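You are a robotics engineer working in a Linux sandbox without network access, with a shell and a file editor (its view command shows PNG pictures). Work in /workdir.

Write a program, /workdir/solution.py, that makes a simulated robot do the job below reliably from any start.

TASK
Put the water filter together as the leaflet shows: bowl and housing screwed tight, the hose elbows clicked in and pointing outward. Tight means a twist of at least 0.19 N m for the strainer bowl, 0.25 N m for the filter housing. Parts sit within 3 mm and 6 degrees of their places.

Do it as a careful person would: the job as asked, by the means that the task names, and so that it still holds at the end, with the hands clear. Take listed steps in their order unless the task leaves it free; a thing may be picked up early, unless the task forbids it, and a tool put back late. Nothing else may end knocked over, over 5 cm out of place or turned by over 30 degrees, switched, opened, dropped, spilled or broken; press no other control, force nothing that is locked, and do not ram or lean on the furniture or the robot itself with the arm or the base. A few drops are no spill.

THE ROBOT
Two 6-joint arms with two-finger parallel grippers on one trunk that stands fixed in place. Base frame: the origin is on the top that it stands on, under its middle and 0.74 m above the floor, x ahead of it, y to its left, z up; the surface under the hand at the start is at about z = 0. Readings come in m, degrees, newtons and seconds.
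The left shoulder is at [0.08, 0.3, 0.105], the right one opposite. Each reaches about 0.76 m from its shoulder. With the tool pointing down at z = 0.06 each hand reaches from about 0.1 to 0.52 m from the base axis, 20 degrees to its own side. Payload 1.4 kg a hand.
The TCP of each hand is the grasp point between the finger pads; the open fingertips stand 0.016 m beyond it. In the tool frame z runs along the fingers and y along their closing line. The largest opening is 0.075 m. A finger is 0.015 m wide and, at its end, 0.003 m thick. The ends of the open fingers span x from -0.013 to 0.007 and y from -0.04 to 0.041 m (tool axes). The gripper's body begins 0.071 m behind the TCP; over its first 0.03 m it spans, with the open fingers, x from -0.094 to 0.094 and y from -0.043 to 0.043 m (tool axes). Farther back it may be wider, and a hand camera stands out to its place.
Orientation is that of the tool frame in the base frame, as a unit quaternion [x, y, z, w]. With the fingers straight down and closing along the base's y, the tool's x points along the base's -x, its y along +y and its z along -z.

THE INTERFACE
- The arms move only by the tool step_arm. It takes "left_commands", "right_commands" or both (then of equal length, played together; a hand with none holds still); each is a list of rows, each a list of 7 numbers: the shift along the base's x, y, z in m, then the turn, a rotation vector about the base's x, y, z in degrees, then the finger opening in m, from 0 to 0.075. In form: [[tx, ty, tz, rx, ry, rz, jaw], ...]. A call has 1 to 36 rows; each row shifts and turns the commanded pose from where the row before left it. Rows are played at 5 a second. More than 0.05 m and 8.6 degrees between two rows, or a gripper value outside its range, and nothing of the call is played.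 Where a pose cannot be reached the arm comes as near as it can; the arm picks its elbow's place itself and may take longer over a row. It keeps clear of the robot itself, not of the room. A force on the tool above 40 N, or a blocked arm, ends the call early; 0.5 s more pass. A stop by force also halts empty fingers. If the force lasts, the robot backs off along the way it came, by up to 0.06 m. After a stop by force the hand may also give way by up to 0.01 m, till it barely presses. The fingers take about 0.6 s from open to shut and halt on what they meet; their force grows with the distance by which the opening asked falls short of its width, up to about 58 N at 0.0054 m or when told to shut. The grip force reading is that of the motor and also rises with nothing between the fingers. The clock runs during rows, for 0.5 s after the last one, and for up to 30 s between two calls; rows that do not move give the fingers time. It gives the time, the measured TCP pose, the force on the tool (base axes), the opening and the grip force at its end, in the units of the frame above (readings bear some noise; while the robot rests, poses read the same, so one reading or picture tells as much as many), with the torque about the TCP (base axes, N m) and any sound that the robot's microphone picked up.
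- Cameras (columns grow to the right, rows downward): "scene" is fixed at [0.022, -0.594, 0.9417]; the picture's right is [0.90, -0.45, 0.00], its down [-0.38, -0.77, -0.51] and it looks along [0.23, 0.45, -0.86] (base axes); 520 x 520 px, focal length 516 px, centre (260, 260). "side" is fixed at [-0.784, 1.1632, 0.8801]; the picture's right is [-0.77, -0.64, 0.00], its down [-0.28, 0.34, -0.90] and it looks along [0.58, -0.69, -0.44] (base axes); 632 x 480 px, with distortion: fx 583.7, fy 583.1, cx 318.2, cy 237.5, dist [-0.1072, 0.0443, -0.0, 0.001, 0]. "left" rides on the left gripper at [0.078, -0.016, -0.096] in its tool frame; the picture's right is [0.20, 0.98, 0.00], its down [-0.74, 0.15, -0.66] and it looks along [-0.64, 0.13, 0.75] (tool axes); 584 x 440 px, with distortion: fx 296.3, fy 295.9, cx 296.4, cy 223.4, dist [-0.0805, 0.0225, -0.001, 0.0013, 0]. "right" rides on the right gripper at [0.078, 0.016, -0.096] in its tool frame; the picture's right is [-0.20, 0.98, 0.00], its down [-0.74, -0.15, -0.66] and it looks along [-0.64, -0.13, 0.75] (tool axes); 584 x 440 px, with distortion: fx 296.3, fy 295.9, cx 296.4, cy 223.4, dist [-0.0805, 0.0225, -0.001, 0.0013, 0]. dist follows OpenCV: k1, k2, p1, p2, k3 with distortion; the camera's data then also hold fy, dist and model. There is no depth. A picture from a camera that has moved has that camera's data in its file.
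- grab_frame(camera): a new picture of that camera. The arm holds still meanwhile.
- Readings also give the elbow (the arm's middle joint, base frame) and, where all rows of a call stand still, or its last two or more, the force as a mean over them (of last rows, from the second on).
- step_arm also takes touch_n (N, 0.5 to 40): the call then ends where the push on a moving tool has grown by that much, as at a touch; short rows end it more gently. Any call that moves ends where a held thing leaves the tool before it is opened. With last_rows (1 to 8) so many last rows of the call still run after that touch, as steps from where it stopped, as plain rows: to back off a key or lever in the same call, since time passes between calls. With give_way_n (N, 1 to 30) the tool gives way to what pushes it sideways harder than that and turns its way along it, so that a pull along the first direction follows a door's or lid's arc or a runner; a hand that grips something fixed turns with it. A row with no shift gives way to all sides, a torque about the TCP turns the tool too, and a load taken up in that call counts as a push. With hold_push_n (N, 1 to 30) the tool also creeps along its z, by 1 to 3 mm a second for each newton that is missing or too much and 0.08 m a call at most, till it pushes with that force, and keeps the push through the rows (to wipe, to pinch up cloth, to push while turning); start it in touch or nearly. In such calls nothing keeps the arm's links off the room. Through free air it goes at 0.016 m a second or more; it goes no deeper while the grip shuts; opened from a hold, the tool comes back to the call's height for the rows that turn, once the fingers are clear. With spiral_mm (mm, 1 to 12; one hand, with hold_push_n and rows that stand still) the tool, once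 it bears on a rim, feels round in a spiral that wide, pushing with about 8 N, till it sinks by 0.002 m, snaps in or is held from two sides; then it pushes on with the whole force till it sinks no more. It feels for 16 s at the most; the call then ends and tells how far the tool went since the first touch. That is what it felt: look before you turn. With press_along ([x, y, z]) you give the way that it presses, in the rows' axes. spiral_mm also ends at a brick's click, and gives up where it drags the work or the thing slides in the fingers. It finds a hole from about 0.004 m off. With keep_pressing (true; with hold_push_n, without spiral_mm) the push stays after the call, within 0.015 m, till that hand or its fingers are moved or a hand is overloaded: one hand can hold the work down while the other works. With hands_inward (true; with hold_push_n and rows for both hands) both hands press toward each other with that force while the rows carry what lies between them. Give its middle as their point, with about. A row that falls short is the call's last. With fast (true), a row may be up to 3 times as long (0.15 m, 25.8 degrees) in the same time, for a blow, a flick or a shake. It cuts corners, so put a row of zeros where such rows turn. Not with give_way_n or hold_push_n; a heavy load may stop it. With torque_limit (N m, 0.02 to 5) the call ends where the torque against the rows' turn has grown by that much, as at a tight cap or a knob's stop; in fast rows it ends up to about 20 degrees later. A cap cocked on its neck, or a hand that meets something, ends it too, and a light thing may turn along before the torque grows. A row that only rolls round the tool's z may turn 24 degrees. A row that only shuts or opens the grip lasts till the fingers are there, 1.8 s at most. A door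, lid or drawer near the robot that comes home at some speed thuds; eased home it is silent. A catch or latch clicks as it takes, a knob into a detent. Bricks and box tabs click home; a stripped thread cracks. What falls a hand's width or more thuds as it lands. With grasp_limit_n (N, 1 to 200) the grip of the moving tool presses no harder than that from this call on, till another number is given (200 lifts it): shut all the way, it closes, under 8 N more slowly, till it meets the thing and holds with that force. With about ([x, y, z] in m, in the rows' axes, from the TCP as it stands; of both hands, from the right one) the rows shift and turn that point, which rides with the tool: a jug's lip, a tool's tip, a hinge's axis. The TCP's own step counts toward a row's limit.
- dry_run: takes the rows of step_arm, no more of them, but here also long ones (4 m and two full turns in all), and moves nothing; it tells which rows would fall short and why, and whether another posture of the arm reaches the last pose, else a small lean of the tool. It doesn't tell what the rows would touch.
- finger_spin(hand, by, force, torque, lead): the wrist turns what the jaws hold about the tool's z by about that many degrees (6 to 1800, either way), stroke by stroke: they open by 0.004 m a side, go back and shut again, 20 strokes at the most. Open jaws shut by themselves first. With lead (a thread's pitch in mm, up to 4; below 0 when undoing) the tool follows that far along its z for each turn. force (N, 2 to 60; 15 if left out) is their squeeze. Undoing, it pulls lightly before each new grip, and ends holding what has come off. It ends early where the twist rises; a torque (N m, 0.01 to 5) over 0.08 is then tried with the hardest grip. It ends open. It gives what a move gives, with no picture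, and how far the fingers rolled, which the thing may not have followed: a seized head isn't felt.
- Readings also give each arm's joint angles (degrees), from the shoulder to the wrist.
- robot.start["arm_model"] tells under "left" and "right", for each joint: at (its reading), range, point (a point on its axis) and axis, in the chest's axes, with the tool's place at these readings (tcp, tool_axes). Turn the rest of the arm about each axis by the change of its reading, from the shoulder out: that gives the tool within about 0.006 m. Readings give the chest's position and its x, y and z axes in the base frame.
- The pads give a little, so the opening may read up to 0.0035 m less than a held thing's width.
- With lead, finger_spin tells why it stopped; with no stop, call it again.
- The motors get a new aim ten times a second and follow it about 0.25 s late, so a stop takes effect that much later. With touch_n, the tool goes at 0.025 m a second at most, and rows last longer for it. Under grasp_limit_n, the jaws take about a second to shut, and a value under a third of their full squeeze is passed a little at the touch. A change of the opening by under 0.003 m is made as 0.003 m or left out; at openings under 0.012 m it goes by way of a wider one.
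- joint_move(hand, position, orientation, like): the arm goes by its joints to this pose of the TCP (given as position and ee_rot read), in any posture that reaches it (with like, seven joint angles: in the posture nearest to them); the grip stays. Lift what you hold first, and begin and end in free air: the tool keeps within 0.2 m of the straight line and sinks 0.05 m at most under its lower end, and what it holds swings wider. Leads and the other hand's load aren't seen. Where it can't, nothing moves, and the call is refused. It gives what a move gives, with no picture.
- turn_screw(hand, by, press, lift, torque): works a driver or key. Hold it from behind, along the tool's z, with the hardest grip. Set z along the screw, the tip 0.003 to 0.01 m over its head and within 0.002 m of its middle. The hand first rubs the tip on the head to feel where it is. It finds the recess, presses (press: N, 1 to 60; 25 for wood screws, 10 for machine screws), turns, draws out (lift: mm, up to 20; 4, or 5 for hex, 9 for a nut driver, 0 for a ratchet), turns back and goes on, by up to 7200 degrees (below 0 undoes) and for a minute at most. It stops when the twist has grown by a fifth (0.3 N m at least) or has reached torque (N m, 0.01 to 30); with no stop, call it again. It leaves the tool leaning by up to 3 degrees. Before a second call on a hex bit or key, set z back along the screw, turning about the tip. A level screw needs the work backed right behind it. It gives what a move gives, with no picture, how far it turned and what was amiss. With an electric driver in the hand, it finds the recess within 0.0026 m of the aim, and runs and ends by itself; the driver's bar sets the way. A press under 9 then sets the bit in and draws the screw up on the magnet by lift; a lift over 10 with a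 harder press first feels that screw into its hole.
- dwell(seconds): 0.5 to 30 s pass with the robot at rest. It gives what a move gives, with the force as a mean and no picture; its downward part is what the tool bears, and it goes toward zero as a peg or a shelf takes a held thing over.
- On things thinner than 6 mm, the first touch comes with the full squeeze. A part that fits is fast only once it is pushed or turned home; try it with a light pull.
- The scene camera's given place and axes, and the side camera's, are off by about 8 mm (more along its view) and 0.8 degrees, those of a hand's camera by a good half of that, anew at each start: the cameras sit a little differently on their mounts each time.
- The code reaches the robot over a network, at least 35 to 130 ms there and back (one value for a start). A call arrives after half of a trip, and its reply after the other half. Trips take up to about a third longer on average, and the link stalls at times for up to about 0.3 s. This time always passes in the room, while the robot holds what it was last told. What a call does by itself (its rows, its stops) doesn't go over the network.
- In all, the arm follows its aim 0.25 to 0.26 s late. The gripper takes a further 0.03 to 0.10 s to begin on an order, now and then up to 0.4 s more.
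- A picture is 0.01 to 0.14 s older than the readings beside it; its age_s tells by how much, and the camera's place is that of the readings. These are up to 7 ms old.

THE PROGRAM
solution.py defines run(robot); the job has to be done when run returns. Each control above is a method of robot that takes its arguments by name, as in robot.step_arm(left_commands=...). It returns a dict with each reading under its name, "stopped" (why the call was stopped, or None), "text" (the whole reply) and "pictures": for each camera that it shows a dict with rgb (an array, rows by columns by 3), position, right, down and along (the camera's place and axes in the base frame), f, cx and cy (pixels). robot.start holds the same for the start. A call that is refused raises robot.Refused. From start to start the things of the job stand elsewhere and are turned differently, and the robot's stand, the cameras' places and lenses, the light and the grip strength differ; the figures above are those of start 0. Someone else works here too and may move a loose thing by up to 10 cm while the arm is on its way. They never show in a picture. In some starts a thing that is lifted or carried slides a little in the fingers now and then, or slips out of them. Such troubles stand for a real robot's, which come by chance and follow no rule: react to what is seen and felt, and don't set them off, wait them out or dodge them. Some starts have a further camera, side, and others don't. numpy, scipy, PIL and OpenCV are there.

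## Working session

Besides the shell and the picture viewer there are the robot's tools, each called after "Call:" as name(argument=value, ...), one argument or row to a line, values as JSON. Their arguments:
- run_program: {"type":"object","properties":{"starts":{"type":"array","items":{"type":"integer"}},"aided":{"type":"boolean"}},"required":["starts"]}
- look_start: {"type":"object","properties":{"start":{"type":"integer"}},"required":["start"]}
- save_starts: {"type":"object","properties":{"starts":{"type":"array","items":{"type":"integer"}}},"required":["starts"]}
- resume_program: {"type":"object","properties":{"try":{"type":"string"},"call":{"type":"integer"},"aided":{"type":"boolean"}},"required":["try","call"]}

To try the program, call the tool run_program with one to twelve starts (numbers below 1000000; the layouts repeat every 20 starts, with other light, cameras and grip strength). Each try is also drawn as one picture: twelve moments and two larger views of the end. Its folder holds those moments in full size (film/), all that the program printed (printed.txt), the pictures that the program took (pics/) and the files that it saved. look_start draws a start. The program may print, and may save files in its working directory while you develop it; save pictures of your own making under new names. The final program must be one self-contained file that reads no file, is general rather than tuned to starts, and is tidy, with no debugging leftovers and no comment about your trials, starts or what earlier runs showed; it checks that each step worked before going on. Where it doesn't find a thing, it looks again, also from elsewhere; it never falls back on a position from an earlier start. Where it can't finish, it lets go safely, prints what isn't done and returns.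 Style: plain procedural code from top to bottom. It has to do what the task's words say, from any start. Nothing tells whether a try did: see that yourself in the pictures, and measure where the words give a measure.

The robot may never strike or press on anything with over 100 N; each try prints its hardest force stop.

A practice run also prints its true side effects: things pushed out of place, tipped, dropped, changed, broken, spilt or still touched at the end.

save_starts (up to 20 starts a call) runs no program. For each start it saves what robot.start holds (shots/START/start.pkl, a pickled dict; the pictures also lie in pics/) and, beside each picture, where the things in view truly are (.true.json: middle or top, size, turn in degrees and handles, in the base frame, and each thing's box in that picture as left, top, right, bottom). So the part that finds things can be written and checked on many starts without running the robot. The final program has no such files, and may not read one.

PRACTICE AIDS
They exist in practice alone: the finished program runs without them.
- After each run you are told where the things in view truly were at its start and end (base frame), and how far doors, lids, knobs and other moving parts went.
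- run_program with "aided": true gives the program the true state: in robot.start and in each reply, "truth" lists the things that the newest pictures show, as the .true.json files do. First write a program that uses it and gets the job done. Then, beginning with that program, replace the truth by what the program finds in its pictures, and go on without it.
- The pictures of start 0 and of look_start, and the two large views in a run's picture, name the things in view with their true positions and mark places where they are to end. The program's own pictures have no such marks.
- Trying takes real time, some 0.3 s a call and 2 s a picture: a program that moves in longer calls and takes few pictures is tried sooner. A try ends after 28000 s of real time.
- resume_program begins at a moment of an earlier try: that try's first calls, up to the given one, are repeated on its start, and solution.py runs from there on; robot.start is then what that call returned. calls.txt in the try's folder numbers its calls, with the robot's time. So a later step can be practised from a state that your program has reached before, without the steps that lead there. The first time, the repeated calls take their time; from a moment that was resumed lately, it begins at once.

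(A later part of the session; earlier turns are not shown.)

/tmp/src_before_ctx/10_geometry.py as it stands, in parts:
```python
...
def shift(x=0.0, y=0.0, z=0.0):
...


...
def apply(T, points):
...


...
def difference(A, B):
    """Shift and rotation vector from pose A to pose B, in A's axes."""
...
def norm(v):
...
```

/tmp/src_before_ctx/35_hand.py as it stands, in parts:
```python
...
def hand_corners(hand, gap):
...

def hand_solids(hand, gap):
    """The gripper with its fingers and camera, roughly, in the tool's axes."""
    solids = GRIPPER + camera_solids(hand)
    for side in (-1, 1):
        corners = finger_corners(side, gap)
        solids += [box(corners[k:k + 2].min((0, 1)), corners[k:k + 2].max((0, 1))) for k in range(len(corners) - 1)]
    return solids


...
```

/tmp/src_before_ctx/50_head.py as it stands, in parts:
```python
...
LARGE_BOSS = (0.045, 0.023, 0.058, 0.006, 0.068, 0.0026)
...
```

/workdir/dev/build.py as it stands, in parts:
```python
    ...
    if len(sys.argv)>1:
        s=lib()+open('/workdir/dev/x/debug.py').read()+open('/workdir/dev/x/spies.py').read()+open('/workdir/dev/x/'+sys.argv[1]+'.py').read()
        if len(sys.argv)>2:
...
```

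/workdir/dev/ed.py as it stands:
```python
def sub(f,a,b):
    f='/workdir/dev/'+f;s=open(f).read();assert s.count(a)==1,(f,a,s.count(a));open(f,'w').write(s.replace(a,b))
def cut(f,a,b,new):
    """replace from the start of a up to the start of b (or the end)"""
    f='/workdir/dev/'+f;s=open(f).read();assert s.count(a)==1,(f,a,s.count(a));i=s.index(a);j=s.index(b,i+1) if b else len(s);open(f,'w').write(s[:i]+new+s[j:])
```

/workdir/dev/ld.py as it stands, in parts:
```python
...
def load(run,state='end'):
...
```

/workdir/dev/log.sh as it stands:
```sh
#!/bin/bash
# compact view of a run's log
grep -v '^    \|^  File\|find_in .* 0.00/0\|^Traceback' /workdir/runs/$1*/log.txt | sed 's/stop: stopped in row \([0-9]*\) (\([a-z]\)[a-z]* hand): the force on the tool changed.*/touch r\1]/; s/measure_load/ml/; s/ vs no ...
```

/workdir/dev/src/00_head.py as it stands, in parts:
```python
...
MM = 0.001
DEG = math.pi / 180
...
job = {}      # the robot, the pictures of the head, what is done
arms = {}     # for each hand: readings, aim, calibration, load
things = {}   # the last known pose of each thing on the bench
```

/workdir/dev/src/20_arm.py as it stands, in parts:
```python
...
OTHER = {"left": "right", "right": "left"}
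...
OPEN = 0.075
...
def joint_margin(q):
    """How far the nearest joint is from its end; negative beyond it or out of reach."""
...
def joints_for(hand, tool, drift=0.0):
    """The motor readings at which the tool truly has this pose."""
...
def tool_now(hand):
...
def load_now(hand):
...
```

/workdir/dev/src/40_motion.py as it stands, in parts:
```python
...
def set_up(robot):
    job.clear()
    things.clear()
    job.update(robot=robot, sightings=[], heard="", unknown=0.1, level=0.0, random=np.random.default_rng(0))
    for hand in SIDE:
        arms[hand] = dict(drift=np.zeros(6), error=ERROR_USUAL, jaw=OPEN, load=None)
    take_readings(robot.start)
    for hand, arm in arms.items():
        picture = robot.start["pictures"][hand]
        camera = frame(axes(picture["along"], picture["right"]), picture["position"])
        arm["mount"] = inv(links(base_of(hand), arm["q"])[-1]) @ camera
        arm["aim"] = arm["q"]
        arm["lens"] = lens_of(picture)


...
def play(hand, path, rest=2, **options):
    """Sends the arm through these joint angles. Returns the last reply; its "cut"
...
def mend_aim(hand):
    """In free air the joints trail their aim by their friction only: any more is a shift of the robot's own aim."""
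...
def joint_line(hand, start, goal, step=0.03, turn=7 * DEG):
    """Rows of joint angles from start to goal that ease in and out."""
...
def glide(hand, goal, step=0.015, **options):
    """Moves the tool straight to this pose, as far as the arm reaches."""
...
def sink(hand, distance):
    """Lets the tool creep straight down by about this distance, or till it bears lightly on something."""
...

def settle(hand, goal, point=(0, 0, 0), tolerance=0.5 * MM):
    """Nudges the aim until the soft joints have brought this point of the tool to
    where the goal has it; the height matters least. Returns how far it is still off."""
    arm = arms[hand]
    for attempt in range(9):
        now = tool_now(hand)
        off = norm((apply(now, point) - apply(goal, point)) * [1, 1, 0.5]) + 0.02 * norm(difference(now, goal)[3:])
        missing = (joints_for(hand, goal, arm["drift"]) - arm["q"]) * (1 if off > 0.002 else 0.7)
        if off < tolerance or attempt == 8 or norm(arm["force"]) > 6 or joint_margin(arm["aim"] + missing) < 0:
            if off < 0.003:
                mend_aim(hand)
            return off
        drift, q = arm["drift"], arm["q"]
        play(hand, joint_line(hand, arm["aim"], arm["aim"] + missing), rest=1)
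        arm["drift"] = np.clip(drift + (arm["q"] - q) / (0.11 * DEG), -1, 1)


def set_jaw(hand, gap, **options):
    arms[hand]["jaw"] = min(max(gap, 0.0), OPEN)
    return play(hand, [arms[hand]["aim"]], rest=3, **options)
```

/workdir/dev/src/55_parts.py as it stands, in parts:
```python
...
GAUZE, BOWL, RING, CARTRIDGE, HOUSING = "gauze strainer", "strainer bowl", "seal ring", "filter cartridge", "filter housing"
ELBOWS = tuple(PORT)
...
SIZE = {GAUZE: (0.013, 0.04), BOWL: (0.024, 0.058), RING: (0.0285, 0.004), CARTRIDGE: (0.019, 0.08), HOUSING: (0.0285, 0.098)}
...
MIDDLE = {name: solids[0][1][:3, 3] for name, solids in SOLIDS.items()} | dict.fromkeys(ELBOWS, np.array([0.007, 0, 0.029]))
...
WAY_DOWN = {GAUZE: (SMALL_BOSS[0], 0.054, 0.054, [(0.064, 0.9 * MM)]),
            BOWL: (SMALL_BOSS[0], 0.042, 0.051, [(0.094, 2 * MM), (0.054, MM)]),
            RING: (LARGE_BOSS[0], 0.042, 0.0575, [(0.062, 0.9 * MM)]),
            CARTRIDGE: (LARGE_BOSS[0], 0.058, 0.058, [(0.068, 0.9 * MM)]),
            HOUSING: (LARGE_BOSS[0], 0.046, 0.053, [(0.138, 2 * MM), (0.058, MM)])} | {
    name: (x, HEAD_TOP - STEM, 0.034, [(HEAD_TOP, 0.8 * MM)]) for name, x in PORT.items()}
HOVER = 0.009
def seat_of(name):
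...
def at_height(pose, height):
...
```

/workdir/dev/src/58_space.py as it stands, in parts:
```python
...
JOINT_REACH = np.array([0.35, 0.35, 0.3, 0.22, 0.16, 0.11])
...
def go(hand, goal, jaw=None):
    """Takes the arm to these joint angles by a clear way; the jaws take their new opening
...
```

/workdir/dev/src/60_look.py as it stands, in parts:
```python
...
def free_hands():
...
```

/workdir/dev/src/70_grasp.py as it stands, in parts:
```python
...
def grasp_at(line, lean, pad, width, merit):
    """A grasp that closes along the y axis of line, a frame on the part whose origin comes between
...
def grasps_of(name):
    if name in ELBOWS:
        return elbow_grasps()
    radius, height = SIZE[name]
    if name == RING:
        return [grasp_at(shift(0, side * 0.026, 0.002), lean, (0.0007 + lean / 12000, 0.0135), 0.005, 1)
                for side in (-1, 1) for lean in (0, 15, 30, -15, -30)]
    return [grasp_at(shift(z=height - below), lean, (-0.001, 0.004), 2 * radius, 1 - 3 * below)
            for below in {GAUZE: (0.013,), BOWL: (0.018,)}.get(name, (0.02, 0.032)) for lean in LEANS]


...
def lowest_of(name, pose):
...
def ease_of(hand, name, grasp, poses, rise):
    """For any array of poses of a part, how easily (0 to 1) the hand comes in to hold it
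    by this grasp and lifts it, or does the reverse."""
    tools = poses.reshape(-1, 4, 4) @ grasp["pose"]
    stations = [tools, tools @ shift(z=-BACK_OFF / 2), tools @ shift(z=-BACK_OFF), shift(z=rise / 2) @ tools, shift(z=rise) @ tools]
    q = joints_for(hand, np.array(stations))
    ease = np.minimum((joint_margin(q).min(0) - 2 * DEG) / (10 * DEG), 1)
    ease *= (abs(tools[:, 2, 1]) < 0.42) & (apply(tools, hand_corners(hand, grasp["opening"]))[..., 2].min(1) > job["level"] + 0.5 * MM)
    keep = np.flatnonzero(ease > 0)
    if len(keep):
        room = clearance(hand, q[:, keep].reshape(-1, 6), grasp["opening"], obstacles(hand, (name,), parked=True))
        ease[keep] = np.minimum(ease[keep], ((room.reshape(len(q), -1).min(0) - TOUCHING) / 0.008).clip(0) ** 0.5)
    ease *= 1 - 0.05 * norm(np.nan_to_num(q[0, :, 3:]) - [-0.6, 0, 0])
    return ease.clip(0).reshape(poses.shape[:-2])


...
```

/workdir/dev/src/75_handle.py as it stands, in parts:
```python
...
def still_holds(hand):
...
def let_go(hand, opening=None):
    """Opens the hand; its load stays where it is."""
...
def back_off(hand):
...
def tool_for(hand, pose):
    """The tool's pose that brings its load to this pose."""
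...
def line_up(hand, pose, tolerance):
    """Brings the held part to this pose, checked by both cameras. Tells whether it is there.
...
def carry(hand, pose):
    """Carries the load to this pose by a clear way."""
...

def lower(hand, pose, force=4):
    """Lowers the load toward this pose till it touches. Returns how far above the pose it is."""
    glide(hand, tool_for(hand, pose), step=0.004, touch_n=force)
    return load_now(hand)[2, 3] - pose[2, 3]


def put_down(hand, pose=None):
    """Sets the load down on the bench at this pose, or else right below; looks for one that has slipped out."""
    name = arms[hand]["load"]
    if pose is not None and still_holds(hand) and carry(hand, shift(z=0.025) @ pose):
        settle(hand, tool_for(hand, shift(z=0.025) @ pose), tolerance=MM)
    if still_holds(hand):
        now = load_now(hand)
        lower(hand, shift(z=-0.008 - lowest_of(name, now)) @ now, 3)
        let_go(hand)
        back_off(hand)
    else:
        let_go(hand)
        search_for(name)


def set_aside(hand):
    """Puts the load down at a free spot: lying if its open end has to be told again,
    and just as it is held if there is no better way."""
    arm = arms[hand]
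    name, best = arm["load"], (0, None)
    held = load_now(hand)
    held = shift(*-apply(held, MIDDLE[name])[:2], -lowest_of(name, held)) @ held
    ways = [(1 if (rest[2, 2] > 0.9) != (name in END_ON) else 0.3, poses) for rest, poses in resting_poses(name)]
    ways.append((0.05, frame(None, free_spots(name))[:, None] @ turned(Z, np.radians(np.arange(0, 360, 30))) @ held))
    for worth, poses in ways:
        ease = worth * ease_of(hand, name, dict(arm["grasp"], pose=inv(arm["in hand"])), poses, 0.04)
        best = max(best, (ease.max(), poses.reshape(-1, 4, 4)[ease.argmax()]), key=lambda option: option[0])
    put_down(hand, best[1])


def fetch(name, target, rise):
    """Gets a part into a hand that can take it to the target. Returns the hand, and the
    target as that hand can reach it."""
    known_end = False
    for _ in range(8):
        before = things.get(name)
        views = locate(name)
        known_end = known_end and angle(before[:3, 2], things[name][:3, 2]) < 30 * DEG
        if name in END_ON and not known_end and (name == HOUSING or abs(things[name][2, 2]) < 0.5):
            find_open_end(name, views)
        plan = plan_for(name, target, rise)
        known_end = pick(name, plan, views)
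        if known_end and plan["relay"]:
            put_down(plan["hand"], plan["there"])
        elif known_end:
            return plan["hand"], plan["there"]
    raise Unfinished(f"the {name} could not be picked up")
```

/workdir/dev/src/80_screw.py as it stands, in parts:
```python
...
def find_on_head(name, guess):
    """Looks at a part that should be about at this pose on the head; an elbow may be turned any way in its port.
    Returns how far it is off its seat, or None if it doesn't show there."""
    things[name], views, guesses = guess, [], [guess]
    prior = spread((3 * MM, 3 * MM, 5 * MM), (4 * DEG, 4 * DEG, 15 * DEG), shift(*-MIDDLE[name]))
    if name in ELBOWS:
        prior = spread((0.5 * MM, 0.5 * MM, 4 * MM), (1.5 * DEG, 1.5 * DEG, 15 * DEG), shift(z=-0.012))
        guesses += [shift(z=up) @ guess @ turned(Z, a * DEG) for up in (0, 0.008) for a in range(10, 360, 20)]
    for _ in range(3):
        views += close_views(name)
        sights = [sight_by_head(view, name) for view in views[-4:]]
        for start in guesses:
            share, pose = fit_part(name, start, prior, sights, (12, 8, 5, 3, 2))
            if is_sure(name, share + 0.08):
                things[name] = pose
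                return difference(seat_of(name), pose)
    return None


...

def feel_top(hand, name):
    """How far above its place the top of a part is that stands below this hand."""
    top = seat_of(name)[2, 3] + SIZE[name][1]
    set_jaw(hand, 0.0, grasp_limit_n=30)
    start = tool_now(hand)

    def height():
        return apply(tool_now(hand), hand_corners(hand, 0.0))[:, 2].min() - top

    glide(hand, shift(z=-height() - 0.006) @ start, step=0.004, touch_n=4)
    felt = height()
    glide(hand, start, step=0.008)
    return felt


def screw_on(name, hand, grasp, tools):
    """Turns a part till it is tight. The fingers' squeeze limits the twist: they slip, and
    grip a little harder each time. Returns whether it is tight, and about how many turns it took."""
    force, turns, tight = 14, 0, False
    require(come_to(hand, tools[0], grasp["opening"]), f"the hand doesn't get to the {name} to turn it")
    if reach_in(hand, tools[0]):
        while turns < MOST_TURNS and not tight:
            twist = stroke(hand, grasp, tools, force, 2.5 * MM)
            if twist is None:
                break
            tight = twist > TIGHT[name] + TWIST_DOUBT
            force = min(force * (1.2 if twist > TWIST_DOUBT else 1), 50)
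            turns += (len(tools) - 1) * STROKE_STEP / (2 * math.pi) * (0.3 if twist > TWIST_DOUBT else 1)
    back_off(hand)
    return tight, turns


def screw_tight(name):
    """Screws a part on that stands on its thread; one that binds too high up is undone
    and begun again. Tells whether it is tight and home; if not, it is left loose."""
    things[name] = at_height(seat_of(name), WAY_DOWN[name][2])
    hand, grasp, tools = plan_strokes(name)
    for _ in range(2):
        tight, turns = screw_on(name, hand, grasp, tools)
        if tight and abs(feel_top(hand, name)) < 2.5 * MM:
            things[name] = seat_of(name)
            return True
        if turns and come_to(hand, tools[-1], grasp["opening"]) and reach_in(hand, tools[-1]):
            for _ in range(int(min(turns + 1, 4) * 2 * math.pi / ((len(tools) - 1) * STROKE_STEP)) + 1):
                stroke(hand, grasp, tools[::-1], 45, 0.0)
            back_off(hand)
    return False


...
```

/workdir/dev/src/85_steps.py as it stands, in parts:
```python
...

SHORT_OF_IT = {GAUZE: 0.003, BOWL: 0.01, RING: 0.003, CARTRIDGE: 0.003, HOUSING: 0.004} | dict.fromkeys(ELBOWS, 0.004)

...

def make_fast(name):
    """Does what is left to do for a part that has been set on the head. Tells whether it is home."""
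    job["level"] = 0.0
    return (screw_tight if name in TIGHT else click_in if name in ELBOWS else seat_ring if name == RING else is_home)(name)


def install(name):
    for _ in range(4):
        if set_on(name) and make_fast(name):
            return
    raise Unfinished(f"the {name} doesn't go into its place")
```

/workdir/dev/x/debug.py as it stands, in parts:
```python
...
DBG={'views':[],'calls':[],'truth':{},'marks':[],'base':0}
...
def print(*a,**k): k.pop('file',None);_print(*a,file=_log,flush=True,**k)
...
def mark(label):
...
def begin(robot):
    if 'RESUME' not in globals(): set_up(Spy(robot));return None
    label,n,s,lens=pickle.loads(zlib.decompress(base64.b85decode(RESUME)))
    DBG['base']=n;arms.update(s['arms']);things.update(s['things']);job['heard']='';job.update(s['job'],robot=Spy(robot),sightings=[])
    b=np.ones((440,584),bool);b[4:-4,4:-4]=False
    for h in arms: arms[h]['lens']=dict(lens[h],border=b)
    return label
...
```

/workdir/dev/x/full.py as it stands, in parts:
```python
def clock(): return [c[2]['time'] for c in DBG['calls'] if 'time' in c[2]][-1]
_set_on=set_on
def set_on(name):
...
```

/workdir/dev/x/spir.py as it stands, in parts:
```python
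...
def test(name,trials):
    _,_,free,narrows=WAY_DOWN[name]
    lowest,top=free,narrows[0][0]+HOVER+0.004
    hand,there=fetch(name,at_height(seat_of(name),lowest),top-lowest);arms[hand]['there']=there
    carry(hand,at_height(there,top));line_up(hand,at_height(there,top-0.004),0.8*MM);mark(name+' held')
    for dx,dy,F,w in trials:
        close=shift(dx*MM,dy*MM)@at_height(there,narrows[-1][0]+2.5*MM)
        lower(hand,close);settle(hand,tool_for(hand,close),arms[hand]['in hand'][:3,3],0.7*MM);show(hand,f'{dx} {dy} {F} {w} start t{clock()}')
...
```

```bash
cd /workdir/dev && cat > /tmp/e1.py <<'EOF'
import sys; sys.path.insert(0,'/workdir/dev')
from ed import *
# settle stops on a cut
cut('src/40_motion.py','def settle(','def set_jaw','''def settle(hand, goal, point=(0, 0, 0), tolerance=0.5 * MM):
    """Nudges the aim until the soft joints have brought this point of the tool to
    where the goal has it; the height matters least. Returns how far it is still off."""
    arm, cut = arms[hand], False
    for attempt in range(9):
        now = tool_now(hand)
        off = norm((apply(now, point) - apply(goal, point)) * [1, 1, 0.5]) + 0.02 * norm(difference(now, goal)[3:])
        missing = (joints_for(hand, goal, arm["drift"]) - arm["q"]) * (1 if off > 0.002 else 0.7)
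        if off < tolerance or cut or attempt == 8 or norm(arm["force"]) > 6 or joint_margin(arm["aim"] + missing) < 0:
            if off < 0.003:
                mend_aim(hand)
            return off
        drift, q = arm["drift"], arm["q"]
        cut = play(hand, joint_line(hand, arm["aim"], arm["aim"] + missing), rest=1)["cut"]
        arm["drift"] = np.clip(drift + (arm["q"] - q) / (0.11 * DEG), -1, 1)


''')
sub('src/40_motion.py','jaw=OPEN, load=None)','jaw=OPEN, load=None, failed=[])')
sub('src/70_grasp.py','''    ease *= 1 - 0.05 * norm(np.nan_to_num(q[0, :, 3:]) - [-0.6, 0, 0])
    return ease.clip(0).reshape(poses.shape[:-2])
''','''    q = np.nan_to_num(q[0])
    ease *= 1 - 0.05 * norm(q[:, 3:] - [-0.6, 0, 0])
    for failed in arms[hand]["failed"]:
        ease *= 1 - 0.9 * np.exp(-(norm((q - failed) * JOINT_REACH) / 0.07) ** 2)
    return ease.clip(0).reshape(poses.shape[:-2])


def shun(hand, tool):
    """Makes later plans for this part avoid a posture in which something didn't work."""
    arms[hand]["failed"].append(np.nan_to_num(joints_for(hand, tool)))
''')
sub('src/70_grasp.py','''        return [grasp_at(shift(0, side * 0.026, 0.002), lean, (0.0007 + lean / 12000, 0.0135), 0.005, 1)
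                for side in (-1, 1) for lean in (0, 15, 30, -15, -30)]''','''        return [grasp_at(shift(0, side * 0.026, 0.002), lean, (0.0007 + lean / 12000, depth), 0.005, merit)
                for side in (-1, 1) for lean in (0, 15, 30, -15, -30) for depth, merit in ((0.014, 1), (0.0154, 0.6))]''')
sub('src/75_handle.py','''        elif known_end:
            return plan["hand"], plan["there"]
''','''        elif known_end:
            return plan["hand"], plan["there"]
        else:
            shun(plan["hand"], plan["here"] @ plan["grasp"]["pose"])
''')
cut('src/75_handle.py','def lower(','def put_down','''def lower(hand, pose, force=4):
    """Lowers the load toward this pose. Tells whether it got there, or nearly, before it touched something."""
    return not glide(hand, tool_for(hand, pose), step=0.004, touch_n=force)["cut"] or load_now(hand)[2, 3] < pose[2, 3] + 0.004


''')
sub('src/75_handle.py','held = shift(*-apply(held, MIDDLE[name])[:2], -lowest_of(name, held)) @ held','held = shift(*-apply(held, MIDDLE[name])[:2], 0.012 - lowest_of(name, held)) @ held')
sub('src/80_screw.py','abs(feel_top(hand, name)) < 2.5 * MM','abs(feel_top(hand, name)) < 3.3 * MM')
EOF
python3 /tmp/e1.py; ls /workdir/runs; ./log.sh 025_start9 | head -150
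```

```text
002_start0
003_start9
004_start0
005_start0
005_start20
006_start0
007_start0
007_start12
007_start2
007_start3
007_start8
008_start0
009_start1
009_start3
010_start0
010_start1
011_start0
012_start0
013_start0
014_start0
015_start0
016_start0
017_start0
018_start0
019_start0
020_start4
020_start5
021_start4
021_start5
022_start10
022_start6
022_start7
022_start8
023_start10
024_start10
025_start1
025_start2
025_start3
025_start9
026_start9
 find_in bowl 0.62/3
== mark survey call 81 view 31
 found 11 t 283.4
 find_in gauze 0.22/2
 search_for gauze [419.8 47.2 19.9]
 plan_for gauze left merit 0.92 lean -12 w26
 close_on True gap 24.9 force 8.5
 ml True [39, 38] [-0. -0.1 2.4] [ 0.5 -0.7 0. ]
 ml True [41, 40] [-0. -0.1 2.1] [ 0.3 -0.4 0. ]
 sink [-0.6 0. 3.3]
 sink [-0.6 -1.1 0.7]
 bring_down True at [-0.6 -1.1 0.7]
== mark gauze on call 137 view 42
 find_on_head gauze [-0.2 -0.4 -0.5] [-0.4 -0.5 -0. ]
== mark gauze done call 146 view 46
 t 420.0 cpu 40
 find_open_end [(48, -0.0), (49, -0.0), (50, 1.6), (51, 1.4), (52, 3.0), (53, 2.0)]
 plan_for bowl left merit 0.44 lean -90 w48 RELAY to [0.42 0.22 0.02] z[-0. -1. 0.]
 close_on True gap 46.5 force 30.9
 [ 184 touch r9]
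 plan_for bowl right merit 0.74 lean 42 w48
 close_on True gap 46.5 force 32.6
 sink [-0.6 -0.5 11. ]
 bring_down True at [-0.6 -0.5 11. ]
== mark bowl on call 224 view 58
 plan_strokes left 26 lean 8.0
 twist 0.03; twist -0.03; twist 0.07; twist 0.07; twist -0.0; twist 0.05; twist -0.01; twist 0.22; twist 0.32; twist 0.45; [ 280 touch r10]
 feel_top -0.3
== mark bowl done call 281 view 58
 t 792.3 cpu 54
 plan_for seal ring right merit 0.86 lean -15 w5
 close_on True gap 5.4 force 8.7
 ml True [62, 61] [-0.5 0.2 0.4] [-1.5 -0.8 0. ]
 ml True [64, 63] [-0.4 0.2 -0.1] [-1.4 -0.6 0. ]
 sink [-0.3 -0.8 16.7]
 sink [ 0.5 0.9 18. ]
 sink [-0.7 0.3 17.2]
 bring_down True at [-0.7 0.3 17.2]
== mark seal ring on call 350 view 65
 find_on_head seal ring [-0.1 0.2 -0.9] [-0.5 -0.1 -0. ]
== mark seal ring done call 355 view 67
 t 902.5 cpu 58
 plan_for cartridge right merit 0.86 lean -12 w38
 close_on True gap 36.6 force 12.5
 ml True [71, 70] [ 0.8 -0. 2.2] [ 0.1 -0.9 0. ]
 sink [0.5 1. 0.2]
 bring_down True at [0.5 1. 0.2]
== mark cartridge on call 390 view 72
 find_on_head cartridge [ 0. 0.3 -0.5] [-0.1 0. 0. ]
== mark cartridge done call 396 view 74
 t 974.0 cpu 63
 find_open_end [(74, 3.0), (75, 3.0), (76, 3.0), (77, 3.0)]
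 plan_for housing right merit 0.65 lean -68 w57
 close_on True gap 56.4 force 43.6
 ml True [80, 79] [-1.1 -0.8 -0. ] [-0.5 -0.4 0. ]
 ml True [82, 81] [-1.6 -0.3 0.2] [-0.1 -0.1 0. ]
 sink [ 0.1 -0.6 7.8]
 bring_down True at [ 0.1 -0.6 7.8]
== mark housing on call 442 view 83
 plan_strokes left 14 lean 16.0
 twist -0.01; twist 0.02; twist 0.08; twist 0.02; twist 0.01; twist 0.05; twist 0.0; twist -0.05; twist -0.03; twist -0.03; twist -0.07; twist -0.0; twist 0.02; twist 0.23; twist 0.15; twist 0.14; twist 0.25; twist 0.23; twist 0.39; twist 0.48; [ 559 touch r8]
 feel_top 0.5
== mark housing done call 560 view 83
 t 1357.2 cpu 69
 plan_for green elbow left merit 0.46 lean -90 w47 RELAY to [0.17 0.17 0.01] z[0. 1. 0.]
 close_on True gap 46.2 force 22.0
 [ 582 touch r9]
 plan_for green elbow left merit 0.67 lean 50 w48
 close_on True gap 47.4 force 21.8
 ml True [90, 89] [ 0.3 -0.2 0.6] [ 0.1 0.1 -0.1]
 sink [-1.1 -0.6 16.1]
 sink [-0.1 -0.8 11.4]
 bring_down True at [-0.1 -0.8 11.4]
== mark green elbow on call 631 view 91
 find_on_head green elbow [-0.1 0.2 0.7] [ 0. -0.1 105.2]
 plan_twist left 105.2..0.0 w20 lean -20.0
 close_on True gap 19.5 force 55.0
 push True 5
 find_on_head green elbow [ 0. 0. -0.3] [ 0. 0.3 -0.2]
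== mark green elbow done call 660 view 95
 t 1567.1 cpu 89
 plan_for orange elbow left merit 0.37 lean -101 w48 RELAY to [0.41 0.16 0.01] z[ 0. -1. 0.]
 close_on True gap 47.4 force 21.0
 [ 679 touch r10]
 plan_for orange elbow right merit 0.71 lean 50 w48
 close_on True gap 47.4 force 21.6
 ml True [102, 101] [ 0.6 -0.3 -0.2] [ 0.1 -0.1 0.4]
 ml True [104, 103] [ 0.2 -0.3 -0.1] [0.2 0.1 0.3]
 ml True [106, 105] [ 0.3 -0.1 -0.1] [ 0.1 -0.2 0.3]
 sink [-0.8 0.3 16.4]
 sink [-0.1 0.6 16.2]
 sink [-0.3 0.4 13.3]
 bring_down True at [-0.3 0.4 13.3]
== mark orange elbow on call 752 view 107
 find_on_head orange elbow [-0.2 0.1 0.5] [ 0.4 -0.1 -71.9]
 plan_twist right -71.9..0.0 w48 lean -0.0
 close_on True gap 46.8 force 54.7
 push True 5
 find_on_head orange elbow [-0.4 -0.1 0.3] [-0.1 1.1 -0.4]
== mark orange elbow done call 780 view 111
 t 1797.1 cpu 110
```

```bash
cd /workdir/dev && cat > /tmp/e2.py <<'EOF'
import sys; sys.path.insert(0,'/workdir/dev')
from ed import *
cut('src/85_steps.py','SHORT_OF_IT =','def make_fast','''SHORT_OF_IT = {GAUZE: 0.003, BOWL: 0.01, CARTRIDGE: 0.003, HOUSING: 0.004} | dict.fromkeys(ELBOWS, 0.004)


def hold_at(hand, pose, tolerance):
    """Lowers the load to this pose. Returns how far it is still off."""
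    lower(hand, pose)
    return settle(hand, tool_for(hand, pose), arms[hand]["in hand"][:3, 3], tolerance)


def bring_down(hand, there):
    """Lines the load up over each narrow place and lowers it to where it is to be let go. Tells
    whether it got there. The finger inside the ring can't pass the top of the boss: it stops just above."""
    name = arms[hand]["load"]
    _, _, free, narrows = WAY_DOWN[name]
    for height, room in narrows:
        over = at_height(there, height + HOVER)
        if not lower(hand, over) or not line_up(hand, over, room):
            return False
    if name == RING:
        below = load_now(hand)[2, 3] - fingertip_height(hand)
        return hold_at(hand, at_height(there, free + max(below, 0)), 0.35 * MM) < 2 * MM and still_holds(hand)
    close = at_height(there, narrows[-1][0] + 2.5 * MM)
    for _ in range(4):
        hold_at(hand, close, 0.5 * MM)
        sink(hand, close[2, 3] - free)
        if not still_holds(hand) or load_now(hand)[2, 3] < free + SHORT_OF_IT[name]:
            return still_holds(hand)
    return False


def set_on(name):
    """Fetches a part and leaves it on the head. Tells whether that worked; if not, the part is on the bench."""
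    _, _, free, narrows = WAY_DOWN[name]
    lowest, top = free + 0.007 * (name == RING), narrows[0][0] + HOVER + 0.004
    hand, there = fetch(name, at_height(seat_of(name), lowest), top - lowest)
    above, job["heard"] = at_height(there, top), ""
    for _ in range(3):
        if not carry(hand, above):
            break
        if bring_down(hand, there):
            let_go(hand)
            back_off(hand)
            return True
        if still_holds(hand):
            glide(hand, shift(z=top - load_now(hand)[2, 3]) @ tool_now(hand), step=0.005)
    if still_holds(hand):
        shun(hand, tool_for(hand, there))
    set_aside(hand)
    return False


''')
sub('src/85_steps.py','''def install(name):
    for _ in range(4):''','''def install(name):
    for arm in arms.values():
        arm["failed"] = []
    for _ in range(4):''')
sub('src/55_parts.py','RING: (LARGE_BOSS[0], 0.042, 0.0575,','RING: (LARGE_BOSS[0], 0.042, 0.059,')
sub('src/35_hand.py','''def hand_solids(''','''def fingertip_height(hand):
    return apply(tool_now(hand), hand_corners(hand, arms[hand]["gap"]))[:, 2].min()


def hand_solids(''')
cut('src/80_screw.py','def feel_top','def screw_on','''def feel_top(hand, name):
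    """How far above its place the top of a part is that stands below this hand."""
    top = seat_of(name)[2, 3] + SIZE[name][1]
    set_jaw(hand, 0.0, grasp_limit_n=30)
    start = tool_now(hand)
    glide(hand, shift(z=top - 0.006 - fingertip_height(hand)) @ start, step=0.004, touch_n=4)
    felt = fingertip_height(hand) - top
    glide(hand, start, step=0.008)
    return felt


''')
sub('src/80_screw.py','''    things[name], views, guesses = guess, [], [guess]
''','''    things[name], views, guesses = guess, [], [shift(z=up) @ guess for up in (0, 0.008, 0.016)]
''')
sub('x/debug.py',"DBG['base']=n;arms.update(s['arms']);","DBG['base']=n;arms.update(s['arms']);[a.setdefault('failed',[]) for a in arms.values()];")
EOF
python3 /tmp/e2.py; python3 build.py spir 025_start9 survey
```

```text
resume 025_start9 call 81
```

Call:
resume_program(
  try="025_start9",
  call=81,
  aided=true,
)

```text
start 9: the program ran to its end; ended at 444 s after 68 calls; force stops 0; side effects: wf inlet is still touched; picture: runs/027_start9/film.png
truly, at the start (base frame, m): gauze strainer middle [0.414, 0.059, 0.02], turned -94.0 degrees; seal ring middle [0.153, -0.196, 0.02], turned 79.0 degrees; filter cartridge middle [0.383, -0.095, 0.04], turned 33.0 degrees; strainer bowl middle [0.433, 0.183, 0.024], turned 41.0 degrees; filter housing middle [0.378, -0.229, 0.029], turned 121.0 degrees; hose elbow middle [0.151, 0.139, 0.008], turned 86.0 degrees; hose elbow middle [0.429, 0.285, 0.008], turned 118.0 degrees; elbow block middle [0.375, 0.34, 0.013], turned -90.0 degrees; filter leaflet middle [0.613, 0.104, 0.133], turned -86.0 degrees; seal rest middle [0.153, -0.196, 0.009], turned -101.0 degrees
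truly, at the end (base frame, m): gauze strainer middle [0.414, 0.059, 0.02], turned -94.0 degrees; seal ring middle [0.153, -0.196, 0.02], turned 79.0 degrees; filter cartridge middle [0.383, -0.095, 0.04], turned 33.0 degrees; strainer bowl middle [0.433, 0.183, 0.024], turned 41.0 degrees; filter housing middle [0.378, -0.229, 0.029], turned 121.0 degrees; hose elbow middle [0.287, 0.169, 0.069], turned 18.0 degrees; hose elbow middle [0.429, 0.285, 0.008], turned 118.0 degrees; elbow block middle [0.375, 0.34, 0.013], turned -90.0 degrees; seal rest middle [0.153, -0.196, 0.009], turned -101.0 degrees; filter leaflet middle [0.613, 0.104, 0.133], turned -86.0 degrees
EXC NameError("name 'clock' is not defined") ['green elbow held']
```

```bash
cd /workdir/dev && ./log.sh 027_start9; python3 - <<'EOF'
import sys; sys.path.insert(0,'/workdir/dev')
from ed import *
sub('x/full.py',"def clock(): return [c[2]['time'] for c in DBG['calls'] if 'time' in c[2]][-1]\n","")
open('/workdir/dev/x/spies.py','a').write("def clock(): return ([0]+[c[2]['time'] for c in DBG['calls'] if 'time' in c[2]])[-1]\n")
sub('x/spir.py',"""    hand,there=fetch(name,at_height(seat_of(name),lowest),top-lowest);arms[hand]['there']=there
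    carry(hand,at_height(there,top));line_up(hand,at_height(there,top-0.004),0.8*MM);mark(name+' held')
""","""    if len(free_hands())==2:
        hand,there=fetch(name,at_height(seat_of(name),lowest),top-lowest);arms[hand]['there']=there
        carry(hand,at_height(there,top));line_up(hand,at_height(there,top-0.004),0.8*MM);mark(name+' held')
    hand=OTHER[free_hands()[0]];there=arms[hand]['there']
""")
EOF
python3 build.py spir 027_start9 'green elbow held'
```

```text
 plan_for green elbow left merit 0.46 lean 105 w20 RELAY to [0.17 0.17 0.01] z[0. 1. 0.]
 [ 90 stop: None ["left hand out of reach, approached as far as the arm can: row 6 (row 6: the arm would meet the robot's body; short by 0.005 m and 0.0 degrees)"] ]
 pick FAILED
 plan_for green elbow left merit 0.46 lean -90 w47 RELAY to [0.17 0.17 0.01] z[0. 1. 0.]
 close_on True gap 46.2 force 26.8
 [ 110 touch r9]
 plan_for green elbow left merit 0.67 lean 50 w48
 close_on True gap 47.4 force 21.0
 ml True [10, 9] [ 0.3 -0. 1.5] [ 1.1 -0.4 -0.2]
 ml True [12, 11] [0.7 0.2 1.5] [ 1. -0.7 -0.4]
== mark green elbow held call 148 view 13
NameError: name 'clock' is not defined. Did you mean: 'close'?
resume 027_start9 call 148
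```

Call:
resume_program(
  try="027_start9",
  call=148,
  aided=true,
)

```text
start 9: the program ran to its end; ended at 814 s after 179 calls; force stops 0; side effects: wf cartridge is still touched; picture: runs/028_start9/film.png
truly, at the start (base frame, m): gauze strainer middle [0.414, 0.059, 0.02], turned -94.0 degrees; seal ring middle [0.153, -0.196, 0.02], turned 79.0 degrees; filter cartridge middle [0.383, -0.095, 0.04], turned 33.0 degrees; strainer bowl middle [0.433, 0.183, 0.024], turned 41.0 degrees; filter housing middle [0.378, -0.229, 0.029], turned 121.0 degrees; hose elbow middle [0.151, 0.139, 0.008], turned 86.0 degrees; hose elbow middle [0.429, 0.285, 0.008], turned 118.0 degrees; elbow block middle [0.375, 0.34, 0.013], turned -90.0 degrees; filter leaflet middle [0.613, 0.104, 0.133], turned -86.0 degrees; seal rest middle [0.153, -0.196, 0.009], turned -101.0 degrees
truly, at the end (base frame, m): gauze strainer middle [0.414, 0.059, 0.02], turned -94.0 degrees; seal ring middle [0.153, -0.196, 0.02], turned 79.0 degrees; filter cartridge middle [0.3, 0.005, 0.117], turned 50.0 degrees; strainer bowl middle [0.433, 0.183, 0.024], turned 41.0 degrees; filter housing middle [0.394, -0.334, 0.029], turned 11.0 degrees; hose elbow middle [0.287, 0.171, 0.048], turned 11.0 degrees; hose elbow middle [0.429, 0.285, 0.008], turned 118.0 degrees; elbow block middle [0.375, 0.34, 0.013], turned -90.0 degrees; seal rest middle [0.153, -0.196, 0.009], turned -101.0 degrees; filter leaflet middle [0.613, 0.104, 0.133], turned -86.0 degrees
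```

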